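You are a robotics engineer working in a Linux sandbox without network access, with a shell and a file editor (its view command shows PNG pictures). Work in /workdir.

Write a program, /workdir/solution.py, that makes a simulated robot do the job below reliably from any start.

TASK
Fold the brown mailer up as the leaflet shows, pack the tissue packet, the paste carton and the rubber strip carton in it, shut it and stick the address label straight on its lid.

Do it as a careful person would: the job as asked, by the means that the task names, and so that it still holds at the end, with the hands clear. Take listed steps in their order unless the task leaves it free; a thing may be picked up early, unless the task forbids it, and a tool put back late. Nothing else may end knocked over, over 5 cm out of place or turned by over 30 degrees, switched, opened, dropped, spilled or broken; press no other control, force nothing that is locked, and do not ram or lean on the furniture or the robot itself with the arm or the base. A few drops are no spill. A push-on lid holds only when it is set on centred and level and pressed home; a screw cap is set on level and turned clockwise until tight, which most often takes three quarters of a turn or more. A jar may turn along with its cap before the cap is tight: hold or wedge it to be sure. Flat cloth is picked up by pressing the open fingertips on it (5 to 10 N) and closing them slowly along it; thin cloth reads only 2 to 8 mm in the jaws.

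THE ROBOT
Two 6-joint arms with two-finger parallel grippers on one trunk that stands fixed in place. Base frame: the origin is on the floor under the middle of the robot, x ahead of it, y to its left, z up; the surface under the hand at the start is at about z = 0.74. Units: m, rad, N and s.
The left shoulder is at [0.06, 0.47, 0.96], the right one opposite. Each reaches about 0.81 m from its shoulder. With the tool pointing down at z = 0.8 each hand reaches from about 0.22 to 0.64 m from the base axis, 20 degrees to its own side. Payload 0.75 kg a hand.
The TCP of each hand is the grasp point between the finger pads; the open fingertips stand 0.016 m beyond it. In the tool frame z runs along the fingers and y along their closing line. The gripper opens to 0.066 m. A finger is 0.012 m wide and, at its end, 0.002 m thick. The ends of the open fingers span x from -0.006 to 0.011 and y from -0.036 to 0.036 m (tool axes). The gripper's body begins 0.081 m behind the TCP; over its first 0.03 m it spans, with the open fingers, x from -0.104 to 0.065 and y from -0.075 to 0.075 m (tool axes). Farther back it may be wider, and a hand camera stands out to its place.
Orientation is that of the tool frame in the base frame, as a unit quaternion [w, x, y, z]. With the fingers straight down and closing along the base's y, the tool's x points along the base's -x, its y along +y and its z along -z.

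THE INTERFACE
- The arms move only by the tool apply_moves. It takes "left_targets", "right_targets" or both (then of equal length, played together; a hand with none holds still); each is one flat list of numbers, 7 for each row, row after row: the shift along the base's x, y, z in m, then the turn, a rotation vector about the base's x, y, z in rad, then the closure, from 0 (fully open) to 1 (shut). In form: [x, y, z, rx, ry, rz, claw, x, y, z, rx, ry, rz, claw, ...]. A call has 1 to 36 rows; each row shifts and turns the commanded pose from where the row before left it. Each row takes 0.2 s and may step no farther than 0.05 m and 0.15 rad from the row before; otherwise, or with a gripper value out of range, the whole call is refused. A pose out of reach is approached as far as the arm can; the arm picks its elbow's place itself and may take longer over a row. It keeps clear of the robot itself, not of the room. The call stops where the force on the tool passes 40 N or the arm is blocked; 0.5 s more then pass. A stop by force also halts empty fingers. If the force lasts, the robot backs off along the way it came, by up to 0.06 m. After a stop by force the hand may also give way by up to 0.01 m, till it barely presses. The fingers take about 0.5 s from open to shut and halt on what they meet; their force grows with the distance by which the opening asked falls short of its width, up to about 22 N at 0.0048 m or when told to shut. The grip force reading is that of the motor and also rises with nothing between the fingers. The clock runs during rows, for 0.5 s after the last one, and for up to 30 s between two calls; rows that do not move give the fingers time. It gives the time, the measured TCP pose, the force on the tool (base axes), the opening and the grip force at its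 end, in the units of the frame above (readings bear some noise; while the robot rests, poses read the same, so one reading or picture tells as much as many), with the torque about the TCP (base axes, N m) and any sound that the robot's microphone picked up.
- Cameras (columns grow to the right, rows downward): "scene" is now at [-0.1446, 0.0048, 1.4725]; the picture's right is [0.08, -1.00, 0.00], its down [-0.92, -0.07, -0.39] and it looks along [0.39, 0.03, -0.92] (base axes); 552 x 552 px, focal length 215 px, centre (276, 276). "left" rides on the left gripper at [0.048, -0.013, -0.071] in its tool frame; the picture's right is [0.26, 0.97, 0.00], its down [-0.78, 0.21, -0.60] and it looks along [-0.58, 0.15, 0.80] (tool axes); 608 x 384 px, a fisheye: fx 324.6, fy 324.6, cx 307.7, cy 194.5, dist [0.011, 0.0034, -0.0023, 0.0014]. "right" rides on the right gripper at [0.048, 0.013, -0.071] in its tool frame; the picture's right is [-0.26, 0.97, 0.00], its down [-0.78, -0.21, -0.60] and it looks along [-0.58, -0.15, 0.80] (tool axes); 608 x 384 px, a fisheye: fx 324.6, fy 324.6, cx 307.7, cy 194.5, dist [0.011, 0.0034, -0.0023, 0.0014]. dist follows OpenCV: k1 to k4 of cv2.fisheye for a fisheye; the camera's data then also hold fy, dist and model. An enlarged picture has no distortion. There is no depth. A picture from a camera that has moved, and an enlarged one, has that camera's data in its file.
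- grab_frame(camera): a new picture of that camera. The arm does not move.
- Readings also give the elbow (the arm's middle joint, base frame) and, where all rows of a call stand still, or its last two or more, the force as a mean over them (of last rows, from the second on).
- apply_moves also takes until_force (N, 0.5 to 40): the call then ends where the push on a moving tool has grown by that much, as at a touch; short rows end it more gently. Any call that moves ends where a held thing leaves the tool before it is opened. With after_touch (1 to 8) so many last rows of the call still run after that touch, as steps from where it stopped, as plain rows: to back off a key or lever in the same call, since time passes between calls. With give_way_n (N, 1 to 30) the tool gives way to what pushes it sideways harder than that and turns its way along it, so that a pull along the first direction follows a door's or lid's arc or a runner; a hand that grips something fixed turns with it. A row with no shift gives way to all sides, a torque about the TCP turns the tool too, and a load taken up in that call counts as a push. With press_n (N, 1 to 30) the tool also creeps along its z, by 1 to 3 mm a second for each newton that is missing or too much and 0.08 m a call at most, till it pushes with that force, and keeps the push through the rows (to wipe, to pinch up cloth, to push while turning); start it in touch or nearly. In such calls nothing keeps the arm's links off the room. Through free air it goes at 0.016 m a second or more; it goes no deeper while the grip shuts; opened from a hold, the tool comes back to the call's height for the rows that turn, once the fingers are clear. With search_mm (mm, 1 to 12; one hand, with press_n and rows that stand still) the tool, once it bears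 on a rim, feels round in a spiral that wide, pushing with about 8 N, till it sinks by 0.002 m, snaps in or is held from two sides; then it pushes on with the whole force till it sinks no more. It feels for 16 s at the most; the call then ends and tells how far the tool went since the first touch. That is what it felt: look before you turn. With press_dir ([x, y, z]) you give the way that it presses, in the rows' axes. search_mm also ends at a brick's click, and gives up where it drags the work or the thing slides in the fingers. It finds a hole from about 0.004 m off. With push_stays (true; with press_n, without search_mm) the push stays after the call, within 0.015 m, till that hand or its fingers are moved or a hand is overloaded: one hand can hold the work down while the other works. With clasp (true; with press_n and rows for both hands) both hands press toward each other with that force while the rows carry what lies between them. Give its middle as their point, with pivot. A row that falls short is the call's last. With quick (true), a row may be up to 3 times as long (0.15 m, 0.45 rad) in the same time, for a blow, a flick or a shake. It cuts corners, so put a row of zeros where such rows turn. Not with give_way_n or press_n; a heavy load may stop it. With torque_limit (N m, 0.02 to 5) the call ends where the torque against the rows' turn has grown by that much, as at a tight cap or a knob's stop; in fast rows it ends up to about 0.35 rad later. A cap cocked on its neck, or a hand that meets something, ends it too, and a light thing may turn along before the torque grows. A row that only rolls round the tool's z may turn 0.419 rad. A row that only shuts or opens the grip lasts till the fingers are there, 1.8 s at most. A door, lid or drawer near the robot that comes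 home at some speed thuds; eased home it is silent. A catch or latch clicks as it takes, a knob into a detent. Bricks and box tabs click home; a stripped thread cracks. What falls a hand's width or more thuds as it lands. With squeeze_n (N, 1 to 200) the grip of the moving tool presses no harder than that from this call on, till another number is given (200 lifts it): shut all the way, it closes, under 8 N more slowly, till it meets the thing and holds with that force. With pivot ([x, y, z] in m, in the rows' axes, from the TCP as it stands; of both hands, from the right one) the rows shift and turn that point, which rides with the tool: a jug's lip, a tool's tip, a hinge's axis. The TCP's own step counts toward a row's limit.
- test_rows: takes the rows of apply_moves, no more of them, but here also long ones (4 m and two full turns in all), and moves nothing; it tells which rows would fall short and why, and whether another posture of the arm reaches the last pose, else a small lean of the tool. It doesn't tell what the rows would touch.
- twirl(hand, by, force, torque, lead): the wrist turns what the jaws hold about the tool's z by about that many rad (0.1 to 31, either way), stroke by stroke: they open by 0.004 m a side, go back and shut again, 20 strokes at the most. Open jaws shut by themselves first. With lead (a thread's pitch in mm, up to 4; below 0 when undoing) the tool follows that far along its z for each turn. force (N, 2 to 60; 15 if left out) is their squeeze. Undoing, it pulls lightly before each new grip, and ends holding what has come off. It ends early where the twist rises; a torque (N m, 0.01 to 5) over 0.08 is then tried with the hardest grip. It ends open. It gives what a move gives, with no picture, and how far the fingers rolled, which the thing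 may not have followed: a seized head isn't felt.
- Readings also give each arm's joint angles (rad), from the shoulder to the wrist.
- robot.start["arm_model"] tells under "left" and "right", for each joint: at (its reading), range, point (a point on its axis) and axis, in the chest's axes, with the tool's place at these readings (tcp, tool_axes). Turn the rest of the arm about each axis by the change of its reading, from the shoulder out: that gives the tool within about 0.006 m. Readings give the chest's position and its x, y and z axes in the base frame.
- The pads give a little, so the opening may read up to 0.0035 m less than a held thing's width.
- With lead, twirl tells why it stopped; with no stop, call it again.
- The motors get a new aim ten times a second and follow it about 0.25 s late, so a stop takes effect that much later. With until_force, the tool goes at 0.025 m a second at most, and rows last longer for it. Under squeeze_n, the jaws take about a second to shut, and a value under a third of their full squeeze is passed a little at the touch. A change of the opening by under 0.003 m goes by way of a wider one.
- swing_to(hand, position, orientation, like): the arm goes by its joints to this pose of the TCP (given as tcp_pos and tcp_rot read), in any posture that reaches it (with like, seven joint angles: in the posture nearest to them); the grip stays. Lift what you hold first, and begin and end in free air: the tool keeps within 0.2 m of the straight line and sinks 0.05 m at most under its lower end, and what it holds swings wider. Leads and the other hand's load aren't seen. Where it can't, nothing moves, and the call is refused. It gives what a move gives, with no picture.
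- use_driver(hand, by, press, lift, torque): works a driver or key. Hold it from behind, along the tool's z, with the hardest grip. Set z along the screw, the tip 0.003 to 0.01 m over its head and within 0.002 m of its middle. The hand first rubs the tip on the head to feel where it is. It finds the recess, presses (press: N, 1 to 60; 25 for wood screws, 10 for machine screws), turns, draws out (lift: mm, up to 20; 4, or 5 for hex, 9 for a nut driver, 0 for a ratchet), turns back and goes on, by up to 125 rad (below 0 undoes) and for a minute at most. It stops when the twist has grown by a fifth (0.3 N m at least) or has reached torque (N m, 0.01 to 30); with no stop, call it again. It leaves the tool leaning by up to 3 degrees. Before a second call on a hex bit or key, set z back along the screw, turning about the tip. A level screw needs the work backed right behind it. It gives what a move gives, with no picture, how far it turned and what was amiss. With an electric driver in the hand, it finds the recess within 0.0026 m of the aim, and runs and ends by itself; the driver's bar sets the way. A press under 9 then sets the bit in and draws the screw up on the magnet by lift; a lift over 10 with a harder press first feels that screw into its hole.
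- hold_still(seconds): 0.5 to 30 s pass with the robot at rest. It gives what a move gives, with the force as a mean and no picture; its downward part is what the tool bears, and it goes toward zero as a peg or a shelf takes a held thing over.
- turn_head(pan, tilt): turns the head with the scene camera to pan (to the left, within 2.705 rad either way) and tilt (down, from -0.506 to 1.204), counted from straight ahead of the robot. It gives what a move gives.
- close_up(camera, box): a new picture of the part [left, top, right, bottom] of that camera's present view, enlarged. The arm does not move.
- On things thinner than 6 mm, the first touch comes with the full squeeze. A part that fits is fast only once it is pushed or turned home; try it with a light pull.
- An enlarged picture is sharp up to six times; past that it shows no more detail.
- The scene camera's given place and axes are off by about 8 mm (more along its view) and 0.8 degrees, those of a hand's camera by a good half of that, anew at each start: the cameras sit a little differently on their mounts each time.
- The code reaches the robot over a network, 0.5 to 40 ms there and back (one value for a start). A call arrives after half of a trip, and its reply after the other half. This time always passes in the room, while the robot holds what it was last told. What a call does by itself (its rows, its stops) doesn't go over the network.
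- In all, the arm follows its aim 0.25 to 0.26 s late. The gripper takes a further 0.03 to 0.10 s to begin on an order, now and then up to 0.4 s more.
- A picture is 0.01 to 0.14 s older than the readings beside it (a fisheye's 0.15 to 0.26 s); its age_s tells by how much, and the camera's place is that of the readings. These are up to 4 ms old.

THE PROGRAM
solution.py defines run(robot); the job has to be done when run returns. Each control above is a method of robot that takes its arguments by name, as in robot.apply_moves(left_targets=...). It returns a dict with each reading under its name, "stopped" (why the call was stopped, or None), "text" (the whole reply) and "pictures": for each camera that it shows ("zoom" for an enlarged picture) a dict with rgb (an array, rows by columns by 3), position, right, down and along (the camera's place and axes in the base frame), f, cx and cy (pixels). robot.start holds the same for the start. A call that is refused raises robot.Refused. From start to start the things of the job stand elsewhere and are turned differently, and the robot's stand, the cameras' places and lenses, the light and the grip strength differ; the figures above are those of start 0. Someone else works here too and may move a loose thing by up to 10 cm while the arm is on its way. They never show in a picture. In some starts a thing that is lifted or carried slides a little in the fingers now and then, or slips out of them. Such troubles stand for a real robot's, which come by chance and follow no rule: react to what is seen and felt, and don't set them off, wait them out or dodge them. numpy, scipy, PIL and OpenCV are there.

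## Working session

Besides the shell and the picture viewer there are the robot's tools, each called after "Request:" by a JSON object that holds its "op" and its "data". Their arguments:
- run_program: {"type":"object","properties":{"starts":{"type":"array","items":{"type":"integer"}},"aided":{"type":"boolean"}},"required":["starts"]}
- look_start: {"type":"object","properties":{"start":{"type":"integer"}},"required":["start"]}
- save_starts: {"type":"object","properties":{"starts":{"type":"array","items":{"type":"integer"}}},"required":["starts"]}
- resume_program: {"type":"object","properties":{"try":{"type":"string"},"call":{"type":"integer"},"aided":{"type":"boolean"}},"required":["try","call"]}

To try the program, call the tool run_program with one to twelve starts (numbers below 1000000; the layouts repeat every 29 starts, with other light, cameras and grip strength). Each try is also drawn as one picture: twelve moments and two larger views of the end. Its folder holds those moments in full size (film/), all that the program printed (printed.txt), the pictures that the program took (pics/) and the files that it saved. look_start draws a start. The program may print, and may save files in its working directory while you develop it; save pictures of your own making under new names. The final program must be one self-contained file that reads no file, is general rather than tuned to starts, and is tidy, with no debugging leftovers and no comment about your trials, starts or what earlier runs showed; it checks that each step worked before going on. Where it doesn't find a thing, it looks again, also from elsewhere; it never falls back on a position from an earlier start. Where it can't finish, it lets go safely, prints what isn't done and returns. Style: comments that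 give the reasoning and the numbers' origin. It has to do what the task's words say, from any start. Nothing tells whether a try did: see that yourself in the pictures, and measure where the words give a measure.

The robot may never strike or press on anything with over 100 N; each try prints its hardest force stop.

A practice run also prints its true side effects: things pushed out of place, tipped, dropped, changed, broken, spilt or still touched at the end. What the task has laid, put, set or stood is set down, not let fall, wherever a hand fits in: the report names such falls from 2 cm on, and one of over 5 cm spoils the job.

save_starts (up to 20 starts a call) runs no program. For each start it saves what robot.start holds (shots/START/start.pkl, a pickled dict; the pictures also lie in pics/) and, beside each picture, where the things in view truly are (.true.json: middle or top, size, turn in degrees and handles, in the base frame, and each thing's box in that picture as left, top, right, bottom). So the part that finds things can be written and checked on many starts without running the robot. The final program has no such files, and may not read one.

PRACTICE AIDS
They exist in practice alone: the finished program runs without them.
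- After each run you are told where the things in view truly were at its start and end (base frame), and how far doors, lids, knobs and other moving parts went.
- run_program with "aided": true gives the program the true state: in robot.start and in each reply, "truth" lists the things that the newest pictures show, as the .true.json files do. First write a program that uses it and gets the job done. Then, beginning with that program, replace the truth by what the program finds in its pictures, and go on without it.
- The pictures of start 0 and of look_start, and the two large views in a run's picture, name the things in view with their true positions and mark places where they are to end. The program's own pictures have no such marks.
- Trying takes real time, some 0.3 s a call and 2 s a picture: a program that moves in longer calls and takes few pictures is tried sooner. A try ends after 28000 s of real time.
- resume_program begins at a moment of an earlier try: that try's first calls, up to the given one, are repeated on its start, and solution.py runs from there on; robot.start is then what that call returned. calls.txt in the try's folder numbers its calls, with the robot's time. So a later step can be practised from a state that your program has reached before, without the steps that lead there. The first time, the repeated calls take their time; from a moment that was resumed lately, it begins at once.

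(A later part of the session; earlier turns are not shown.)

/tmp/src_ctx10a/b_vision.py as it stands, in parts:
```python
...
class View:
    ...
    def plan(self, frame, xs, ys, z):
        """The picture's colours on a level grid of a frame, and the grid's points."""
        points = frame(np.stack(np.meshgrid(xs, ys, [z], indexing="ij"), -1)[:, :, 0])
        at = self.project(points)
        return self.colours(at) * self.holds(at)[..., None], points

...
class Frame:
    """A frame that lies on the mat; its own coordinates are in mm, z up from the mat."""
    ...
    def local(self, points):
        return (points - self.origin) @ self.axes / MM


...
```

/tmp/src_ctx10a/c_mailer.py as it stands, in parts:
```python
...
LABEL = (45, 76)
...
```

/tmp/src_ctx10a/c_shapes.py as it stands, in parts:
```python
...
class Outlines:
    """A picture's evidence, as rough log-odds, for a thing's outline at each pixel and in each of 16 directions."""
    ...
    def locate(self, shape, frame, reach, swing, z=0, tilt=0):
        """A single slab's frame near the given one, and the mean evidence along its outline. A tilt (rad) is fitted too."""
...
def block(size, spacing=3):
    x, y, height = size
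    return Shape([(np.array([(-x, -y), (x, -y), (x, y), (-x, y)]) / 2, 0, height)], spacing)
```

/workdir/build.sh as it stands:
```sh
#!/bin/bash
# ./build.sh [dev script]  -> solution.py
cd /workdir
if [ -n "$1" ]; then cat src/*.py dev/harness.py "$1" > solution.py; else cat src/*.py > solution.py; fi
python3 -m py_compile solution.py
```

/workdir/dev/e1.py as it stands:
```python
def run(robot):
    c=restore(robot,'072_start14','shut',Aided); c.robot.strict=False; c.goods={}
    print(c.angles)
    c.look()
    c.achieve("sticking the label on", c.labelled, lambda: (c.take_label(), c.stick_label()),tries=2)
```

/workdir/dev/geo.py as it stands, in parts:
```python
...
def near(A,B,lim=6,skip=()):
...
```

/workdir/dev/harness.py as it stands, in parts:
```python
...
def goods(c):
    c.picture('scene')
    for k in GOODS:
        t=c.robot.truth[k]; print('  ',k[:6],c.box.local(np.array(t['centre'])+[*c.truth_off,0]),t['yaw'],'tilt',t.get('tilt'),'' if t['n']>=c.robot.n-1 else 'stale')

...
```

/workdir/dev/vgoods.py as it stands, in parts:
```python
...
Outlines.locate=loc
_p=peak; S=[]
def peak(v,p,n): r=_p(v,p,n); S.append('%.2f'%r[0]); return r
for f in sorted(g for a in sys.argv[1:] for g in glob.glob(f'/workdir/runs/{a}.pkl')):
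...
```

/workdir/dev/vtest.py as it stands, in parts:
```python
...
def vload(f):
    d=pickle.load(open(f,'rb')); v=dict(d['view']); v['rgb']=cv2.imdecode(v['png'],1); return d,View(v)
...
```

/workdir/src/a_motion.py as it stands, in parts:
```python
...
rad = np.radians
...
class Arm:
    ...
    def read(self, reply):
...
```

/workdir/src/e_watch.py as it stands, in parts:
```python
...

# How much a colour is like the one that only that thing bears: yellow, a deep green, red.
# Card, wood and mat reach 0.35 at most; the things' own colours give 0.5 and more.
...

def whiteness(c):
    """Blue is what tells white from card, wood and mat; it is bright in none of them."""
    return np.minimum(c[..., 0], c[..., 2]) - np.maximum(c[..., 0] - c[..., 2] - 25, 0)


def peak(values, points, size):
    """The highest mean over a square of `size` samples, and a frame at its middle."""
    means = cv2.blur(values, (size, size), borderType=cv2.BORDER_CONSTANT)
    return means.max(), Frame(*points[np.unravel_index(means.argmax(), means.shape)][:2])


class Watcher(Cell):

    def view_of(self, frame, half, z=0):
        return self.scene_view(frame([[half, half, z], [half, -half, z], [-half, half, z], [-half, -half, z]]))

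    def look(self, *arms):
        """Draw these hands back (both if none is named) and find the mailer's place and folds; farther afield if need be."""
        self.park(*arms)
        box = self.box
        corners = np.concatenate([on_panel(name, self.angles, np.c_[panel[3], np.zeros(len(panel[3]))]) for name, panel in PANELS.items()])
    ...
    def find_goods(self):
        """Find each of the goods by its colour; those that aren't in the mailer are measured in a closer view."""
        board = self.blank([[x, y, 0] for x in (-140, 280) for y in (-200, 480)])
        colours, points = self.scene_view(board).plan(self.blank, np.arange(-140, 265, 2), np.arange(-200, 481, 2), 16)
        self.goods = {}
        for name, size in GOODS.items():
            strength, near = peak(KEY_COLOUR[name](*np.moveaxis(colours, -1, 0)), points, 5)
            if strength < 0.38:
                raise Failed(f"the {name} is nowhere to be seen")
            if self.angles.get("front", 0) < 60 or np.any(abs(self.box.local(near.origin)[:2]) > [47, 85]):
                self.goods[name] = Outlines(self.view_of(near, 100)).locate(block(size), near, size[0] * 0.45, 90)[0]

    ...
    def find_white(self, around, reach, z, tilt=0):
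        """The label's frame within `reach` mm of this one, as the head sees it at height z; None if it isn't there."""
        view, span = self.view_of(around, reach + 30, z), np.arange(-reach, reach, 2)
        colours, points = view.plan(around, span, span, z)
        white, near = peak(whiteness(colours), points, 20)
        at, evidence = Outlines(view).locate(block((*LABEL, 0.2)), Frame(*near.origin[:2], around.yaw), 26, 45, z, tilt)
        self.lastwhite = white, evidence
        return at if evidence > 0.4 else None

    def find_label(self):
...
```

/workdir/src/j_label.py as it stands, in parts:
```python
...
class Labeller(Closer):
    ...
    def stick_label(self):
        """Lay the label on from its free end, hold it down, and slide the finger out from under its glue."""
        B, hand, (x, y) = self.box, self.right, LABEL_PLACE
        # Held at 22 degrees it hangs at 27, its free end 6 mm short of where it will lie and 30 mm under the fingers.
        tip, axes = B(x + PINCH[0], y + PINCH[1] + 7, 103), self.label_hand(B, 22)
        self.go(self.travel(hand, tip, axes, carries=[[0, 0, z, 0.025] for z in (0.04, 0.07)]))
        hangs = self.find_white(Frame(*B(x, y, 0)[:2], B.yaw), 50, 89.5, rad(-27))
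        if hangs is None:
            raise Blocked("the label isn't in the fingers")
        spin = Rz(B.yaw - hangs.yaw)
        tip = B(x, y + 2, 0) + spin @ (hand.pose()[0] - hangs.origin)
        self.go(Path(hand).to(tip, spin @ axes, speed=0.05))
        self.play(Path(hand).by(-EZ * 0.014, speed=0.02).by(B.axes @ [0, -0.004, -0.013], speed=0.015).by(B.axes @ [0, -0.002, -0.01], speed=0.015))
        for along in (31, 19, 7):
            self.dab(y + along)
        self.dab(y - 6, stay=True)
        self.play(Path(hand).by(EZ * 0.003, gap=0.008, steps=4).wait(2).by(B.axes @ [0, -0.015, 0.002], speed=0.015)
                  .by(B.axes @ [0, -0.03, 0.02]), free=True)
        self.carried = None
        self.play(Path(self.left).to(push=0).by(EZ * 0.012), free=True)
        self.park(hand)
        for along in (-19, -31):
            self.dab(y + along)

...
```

View /workdir/my/a.png

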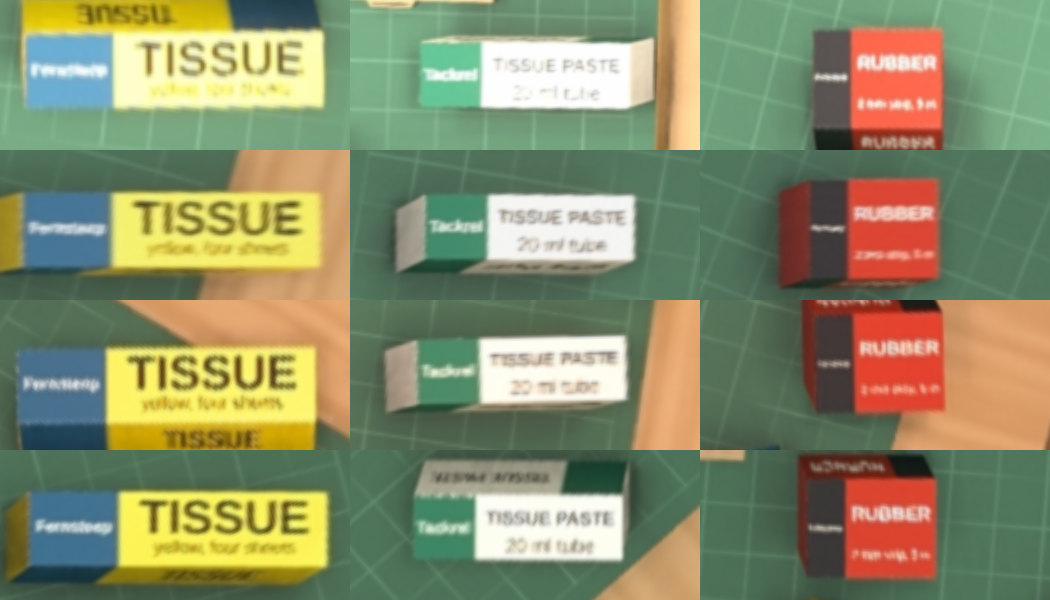

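```bash
cd /workdir && python3 - <<'EOF'
def sub(f,a,b,n=1):
    s=open(f).read(); assert a in s,(f,a); open(f,'w').write(s.replace(a,b,n))
f='src/e_watch.py'
s=open(f).read()
i=s.index('# How much a colour'); j=s.index('class Watcher')
s=s[:i]+'''def whiteness(c):
    """Blue is what tells white from card, wood and mat: they reach 120 in glare, white paper gives 220."""
    return np.minimum(c[..., 0], c[..., 2]) - np.maximum(c[..., 0] - c[..., 2] - 25, 0)


# The colour that only that thing bears, on seven tenths of its length: yellow, white, red.
# In the two ratios card, wood and mat reach 0.35 at most, and the things give 0.5 and more.
KEY_COLOUR = {"tissue packet": lambda c: c[..., 1] - c[..., 2] - 2 * np.maximum(0.85 * c[..., 0] - c[..., 1], 0) > 0.4 * (c[..., 1] + 20),
              "paste carton": lambda c: whiteness(c) > 145,
              "rubber strip carton": lambda c: c[..., 0] - c[..., 1] > 0.42 * (c[..., 0] + 20)}


def patch(mask, points):
    """Area (samples) and frame of a grid's largest patch, of those that end short of its far edge, where the leaflet stands."""
    count, labels = cv2.connectedComponents(cv2.morphologyEx(np.uint8(mask), cv2.MORPH_CLOSE, np.ones((3, 3))))
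    areas = np.bincount(labels.ravel()) * ~np.isin(np.arange(count), [0, *labels[-1]])
    return areas.max(), Frame(*points[labels == areas.argmax()].mean(0)[:2])


'''+s[j:]
s=s.replace('''np.arange(-140, 265, 2), np.arange(-200, 481, 2), 16)''','''np.arange(-160, 291, 2), np.arange(-200, 481, 2), 16)''').replace("for x in (-140, 280) for y in (-200, 480)","for x in (-160, 290) for y in (-200, 480)")
s=s.replace('''            strength, near = peak(KEY_COLOUR[name](*np.moveaxis(colours, -1, 0)), points, 5)
            if strength < 0.38:''','''            area, near = patch(KEY_COLOUR[name](colours), points)
            if area < 30:''').replace("size[0] * 0.45, 90)","size[0] * 0.15 + 10, 90)")
s=s.replace('''        white, near = peak(whiteness(colours), points, 20)
        at, evidence = Outlines(view).locate(block((*LABEL, 0.2)), Frame(*near.origin[:2], around.yaw), 26, 45, z, tilt)
        self.lastwhite = white, evidence
        return at if evidence > 0.4 else None
''','''        area, near = patch(whiteness(colours) > 150, points)
        self.lastwhite = area, 0
        if area < 300:     # of the whole label's 850
            return None
        at, evidence = Outlines(view).locate(block((*LABEL, 0.2)), Frame(*near.origin[:2], around.yaw), 15, 45, z, tilt)
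        self.lastwhite = area, evidence
        return at
''')
open(f,'w').write(s)
s=open('dev/vgoods.py').read()
s=s.replace("_p=peak; S=[]\ndef peak(v,p,n): r=_p(v,p,n); S.append('%.2f'%r[0]); return r","_p=patch; S=[]\ndef patch(v,p): r=_p(v,p); S.append('%d'%r[0]); return r")
open('dev/vgoods.py','w').write(s)
EOF
./build.sh dev/e1.py; python3 dev/vgoods.py '07[79]*/d_0[2-4]*goods' | cut -c1-160
```

```text
start0/d_036_goods t[-5.4  1. ]-0.7 p[-3.2  1.7]0.5 r[-5.3 -0. ]0.9 1.15 1.12 1.09 950 424 486 0.8s
start1/d_036_goods t[ 1.1 -1.6]0.1 p[ 0.8 -0.7]-1.5 r[ 0.2 -2.2]-0.4 1.46 1.41 1.13 646 522 475 0.8s
start10/d_036_goods t[ 2.8 -2.9]-2.4 p[ 6.2 -1.2]-1.2 r[ 4.8 -2.5]-0.5 1.38 1.27 1.18 953 409 339 0.7s
start18/d_036_goods t[-2.3 -1.3]-0.3 p[-1.5  0.5]-0.7 r[-1.2 -0.7]1.4 1.15 1.11 1.34 918 414 414 0.8s
start23/d_036_goods t[-4.  -0.5]0.8 p[-80.8 309.4]-12.9 r[-1.5 -2.6]0.8 1.38 0.09 1.08 954 865 416 0.8s
start27/d_036_goods t[-1.1 -1.7]-0.2 p[ 0.4 -0.8]-1.2 r[-0.  -1.2]0.6 1.0 1.28 1.21 668 437 336 0.7s
start7/d_036_goods t[ 1.1 -1.4]-0.4 p[ 1.4 -1.8]-1.0 r[ 1.7 -1.2]-1.7 1.44 1.19 1.28 799 462 399 0.8s
start0/d_036_goods t[-5.5  0.8]-0.7 p[-3.2  1.7]0.3 r[-5.2 -0.3]0.9 1.16 1.16 1.08 947 411 479 0.7s
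start10/d_036_goods t[ 2.8 -2.9]-2.4 p[ 6.1 -1.1]-1.2 r[ 4.8 -2.4]-0.8 1.39 1.3 1.2 952 408 338 0.8s
start15/d_036_goods t[-1.7 -0.7]-0.3 p[  87.9 -103.3]-85.7 r[-0.7 -1.3]-0.1 1.5 0.18 1.19 338 1337 374 0.8s
start23/d_036_goods t[-4.  -0.4]0.8 p[-80.8 309.3]-12.9 r[-1.5 -2.6]0.8 1.38 0.09 1.08 954 872 415 0.7s
start27/d_036_goods t[-1.  -1.8]-0.3 p[ 0.5 -0.8]-1.2 r[ 0.2 -1.2]0.5 1.0 1.29 1.23 667 440 334 0.7s
start7/d_036_goods t[ 1.2 -1.5]-0.5 p[ 1.6 -2. ]-1.0 r[ 1.8 -1.2]-1.9 1.44 1.18 1.29 802 463 395 0.7s
```

Request:
{"op": "resume_program", "data": {"try": "072_start14", "call": 319, "aided": true}}

```text
start 14: the program ran to its end; ended at 1091 s after 51 calls; force stops 0; side effects: none; picture: runs/081_start14/film.png
truly, at the start (base frame, m): brown mailer middle [0.391, -0.117, 0.75], turned -90.0 degrees; tissue packet middle [0.559, 0.278, 0.757], turned 71.0 degrees; brown mailer inside top [0.395, -0.117, 0.752], turned -90.0 degrees; paste carton middle [0.428, 0.303, 0.758], turned -174.0 degrees; rubber strip carton middle [0.442, 0.24, 0.757], turned 36.0 degrees; address label middle [0.461, -0.437, 0.824], turned -90.0 degrees; brown mailer front wall middle [0.314, -0.116, 0.75], turned to 0.0 degrees (shut 90.0, open 0.0); brown mailer right front ear middle [0.315, -0.227, 0.75], turned to -0.0 degrees (shut 90.0, open 0.0); brown mailer right outer wall middle [0.39, -0.239, 0.75], turned to 0.0 degrees (shut 90.0, open 0.0); brown mailer left front ear middle [0.316, -0.006, 0.75], turned to -0.0 degrees (shut 90.0, open 0.0); brown mailer left inner wall middle [0.392, 0.069, 0.75], turned to -0.0 degrees (shut 90.0, open 0.0); brown mailer back wall middle [0.467, -0.117, 0.75], turned to -0.0 degrees (shut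 90.0, open 0.0); packing board middle [0.463, -0.117, 0.744], turned -90.0 degrees; brown mailer right wall top middle [0.39, -0.272, 0.75], turned to -0.0 degrees (shut 90.0, open 0.0); brown mailer left wall top middle [0.392, 0.038, 0.75], turned to -0.0 degrees (shut 90.0, open 0.0); brown mailer left outer wall middle [0.391, 0.006, 0.75], turned to 0.0 degrees (shut 90.0, open 0.0)
truly, at the end (base frame, m): brown mailer middle [0.367, 0.017, 0.75], turned -92.0 degrees; address label middle [0.363, -0.004, 0.808], turned -91.0 degrees; label feeder middle [0.522, -0.437, 0.786], turned -90.0 degrees; brown mailer left wall top middle [0.369, 0.107, 0.809], turned to 83.7 degrees (shut 90.0, open 0.0); brown mailer left front ear middle [0.34, 0.108, 0.779], turned to 89.4 degrees (shut 90.0, open 0.0); brown mailer left outer wall middle [0.369, 0.111, 0.78], turned to 89.5 degrees (shut 90.0, open 0.0); brown mailer left inner wall middle [0.369, 0.103, 0.781], turned to 95.5 degrees (shut 90.0, open 0.0); brown mailer left lid wing middle [0.371, 0.098, 0.785], turned to 93.6 degrees (shut 90.0, open 0.0); brown mailer right wall top middle [0.364, -0.073, 0.808], turned to 92.5 degrees (shut 90.0, open 0.0); bare wing panel middle [0.439, -0.745, 0.753], turned 90.0 degrees; brown mailer right front ear middle [0.335, -0.072, 0.779], turned to 89.4 degrees (shut 90.0, open 0.0); brown mailer right outer wall middle [0.364, -0.076, 0.78], turned to 89.5 degrees (shut 90.0, open 0.0); brown mailer right inner wall middle [0.365, -0.069, 0.78], turned to 86.8 degrees (shut 90.0, open 0.0); brown mailer right lid wing middle [0.366, -0.063, 0.785], turned to 95.0 degrees (shut 90.0, open 0.0); packing board middle [0.463, -0.117, 0.744], turned -90.0 degrees
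truly, parts that move: brown mailer front wall turns from 90 (shut) to 0 (open) degrees: 0 at the start, 0 to 85.8 on the way, 85.7 at the end; brown mailer right front ear turns from 90 (shut) to 0 (open) degrees: -0 at the start, -0 to 89.4 on the way, 89.4 at the end; brown mailer right outer wall turns from 90 (shut) to 0 (open) degrees: 0 at the start, 0 to 89.5 on the way, 89.5 at the end; brown mailer left front ear turns from 90 (shut) to 0 (open) degrees: -0 at the start, -0 to 89.4 on the way, 89.4 at the end; brown mailer left inner wall turns from 90 (shut) to 0 (open) degrees: -0 at the start, -0 to 95.5 on the way, 95.5 at the end; brown mailer back wall turns from 90 (shut) to 0 (open) degrees: -0 at the start, -0 to 91.3 on the way, 91.3 at the end; brown mailer right wall top turns from 90 (shut) to 0 (open) degrees: -0 at the start, -0 to 92.6 on the way, 92.5 at the end; brown mailer left wall top turns from 90 (shut) to 0 (open) degrees: -0 at the start, -0 to 83.7 on the way, 83.7 at the end
{'right wing': 95.1, 'front': 85.8, 'back': np.float64(89.50584201389312), 'lid': 91.6, 'tuck': 87.9, 'left front ear': 89.4, 'left back ear': 89.4, 'left outer': 89.5, 'left top': 83.7, 'left inner': 95.5, 'left wing': 93.7, 'right front ear': 89.4, 'right back ear': 89.4, 'right outer': 89.5, 'right top': 92.6, 'right inner': 86.7}
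 L320 F=89 B=89 Lid=95 Tk=68 lfe=77/89 lbe=78 lw=81/94 lo=89 lt=92/84 li=107/96 rfe=92 rbe=81 rw=83/95 ro=89 rt=93 ri=100/87 (374 16 -3)  
   white z61 0 0.00 
   off addres [ 7.1 -0.1] -1
   white z89 726 0.89 [  8.3 -17.7] 0.5
 L368 lfe=78/89 lw=81/94 lt=90/84 li=109/96 rfe=80/89 rw=82/95 ri=102/87 (374 16 -2)  
   white z61 883 0.59 [ -3.9 -20.8] 0.3
```

```bash
cd /workdir && cat > /tmp/g2.py <<'EOF'
exec(open('/workdir/dev/vtest.py').read().split("if __name__")[0])
for f in sorted(glob.glob('/workdir/runs/081*/d_*white.pkl')):
    d,v=vload(f); t=d['truth']['address label']; print(f[-14:],d['args'][2],Frame(*d['box']).local(np.array(t['centre'])+[*d['off'],0]),t.get('tilt'),d['off'])
for f in [sorted(glob.glob(f'/workdir/runs/{r}/d_*goods.pkl'))[0] for r in('079_start15','079_start23','077_start18','079_start0')]:
    d,v=vload(f); B=Frame(*d['blank']); c,p=v.plan(B,np.arange(-160,291,2),np.arange(-200,481,2),16)
    m=whiteness(c)>145; n,l=cv2.connectedComponents(np.uint8(m))
    for k in range(1,n):
        if (l==k).sum()>40: print(f[14:25],(l==k).sum(),B.local(p[l==k].mean(0))[:2],np.median(c[l==k],axis=0),np.percentile(whiteness(c[l==k]),[50,90]))
EOF
python3 /tmp/g2.py
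```

```text
_322_white.pkl 61 [ 112.6 -449.3   75. ] 0 [ 0. -0.]
_323_white.pkl 75 [ 112.6 -449.3   75. ] 0 [ 0. -0.]
_338_white.pkl 89.5 [  1.3 -17.8  93. ] 27 [ 0. -0.]
_370_white.pkl 61 [ -4.9 -21.1  59. ] 3 [ 0. -0.]
079_start15 518 [-75.5 239.1] [250.3 250.2 246.8] [246.7 254.7]
079_start15 48 [-102.3  110.2] [254.7 253.  190.4] [152.  161.4]
079_start15 96 [-69.4 116.6] [254.6 253.3 188.9] [151.1 160.3]
079_start15 501 [ -4.5 112. ] [254.7 254.6 191.2] [152.9 162.4]
079_start15 106 [ 67.5 102.7] [254.7 253.8 189.3] [149.1 157.1]
079_start15 63 [ 61.3 128.2] [254.  252.4 188.3] [150.8 162.3]
079_start15 1390 [184.1 468.1] [238.  218.5 195.1] [176.9 184.5]
079_start15 409 [140.6 111.1] [254.7 254.4 190.5] [152.  160.9]
079_start15 167 [194.9 296.8] [252.1 253.5 202.1] [173.9 209. ]
079_start23 857 [156.8 468.9] [162.  154.  153.8] [153.8 159.5]
079_start23 462 [227.8 148.3] [241.9 240.6 237.2] [236.6 254.3]
079_start23 1301 [278.6 211.5] [221.8 217.3 214. ] [214.  226.5]
079_start23 47 [283.4 464.8] [154.3 146.5 146.7] [146.7 148.1]
077_start18 390 [178.5 183.8] [225.4 223.2 215.8] [215.8 227.1]
079_start0/ 385 [200.6 230.8] [246.7 243.2 230.9] [230.9 241.9]
```

```bash
cd /workdir && python3 - <<'EOF'
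def sub(f,a,b,n=1):
    s=open(f).read(); assert a in s,(f,a); open(f,'w').write(s.replace(a,b,n))
f='src/e_watch.py'
sub(f,"whiteness(c) > 145","whiteness(c) > 185")
sub(f,"they reach 120 in glare, white paper gives 220","they reach 165 in glare, white paper gives 215 and more")
sub(f,"whiteness(colours) > 150","whiteness(colours) > 175")
sub(f,"[0, *labels[-1]]","[0, *labels[-1], *labels[:, -1]]")
sub(f,"of those that end short of its far edge, where the leaflet stands","of those that end short of its far and left edges")
sub('src/j_label.py',"50, 89.5, rad(-27)","50, 94, rad(-27)")
EOF
./build.sh dev/e8.py; python3 dev/vgoods.py '079*/d_0[2-4]*goods' | cut -c1-160
```

```text
start0/d_036_goods t[-5.5  0.8]-0.7 p[-3.2  1.7]0.3 r[-5.2 -0.3]0.9 1.16 1.16 1.08 947 372 479 0.7s
start10/d_036_goods t[ 2.8 -2.9]-2.4 p[ 6.1 -1.1]-1.2 r[ 4.8 -2.4]-0.8 1.39 1.31 1.2 952 360 338 0.7s
start15/d_036_goods t[-1.7 -0.7]-0.3 p[-0.3 -0.2]-1.3 r[-0.7 -1.3]-0.1 1.5 0.94 1.19 338 415 374 0.7s
start23/d_036_goods t[-4.  -0.4]0.8 p[-1.3  0.1]0.1 r[-1.5 -2.6]0.8 1.38 0.84 1.08 954 395 415 0.7s
start27/d_036_goods t[-1.  -1.8]-0.3 p[ 0.6 -0.8]-1.2 r[ 0.2 -1.2]0.5 1.0 1.28 1.23 667 380 334 0.7s
start7/d_036_goods t[ 1.2 -1.5]-0.5 p[ 1.6 -2. ]-1.0 r[ 1.8 -1.2]-1.9 1.44 1.18 1.29 802 383 395 0.7s
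```

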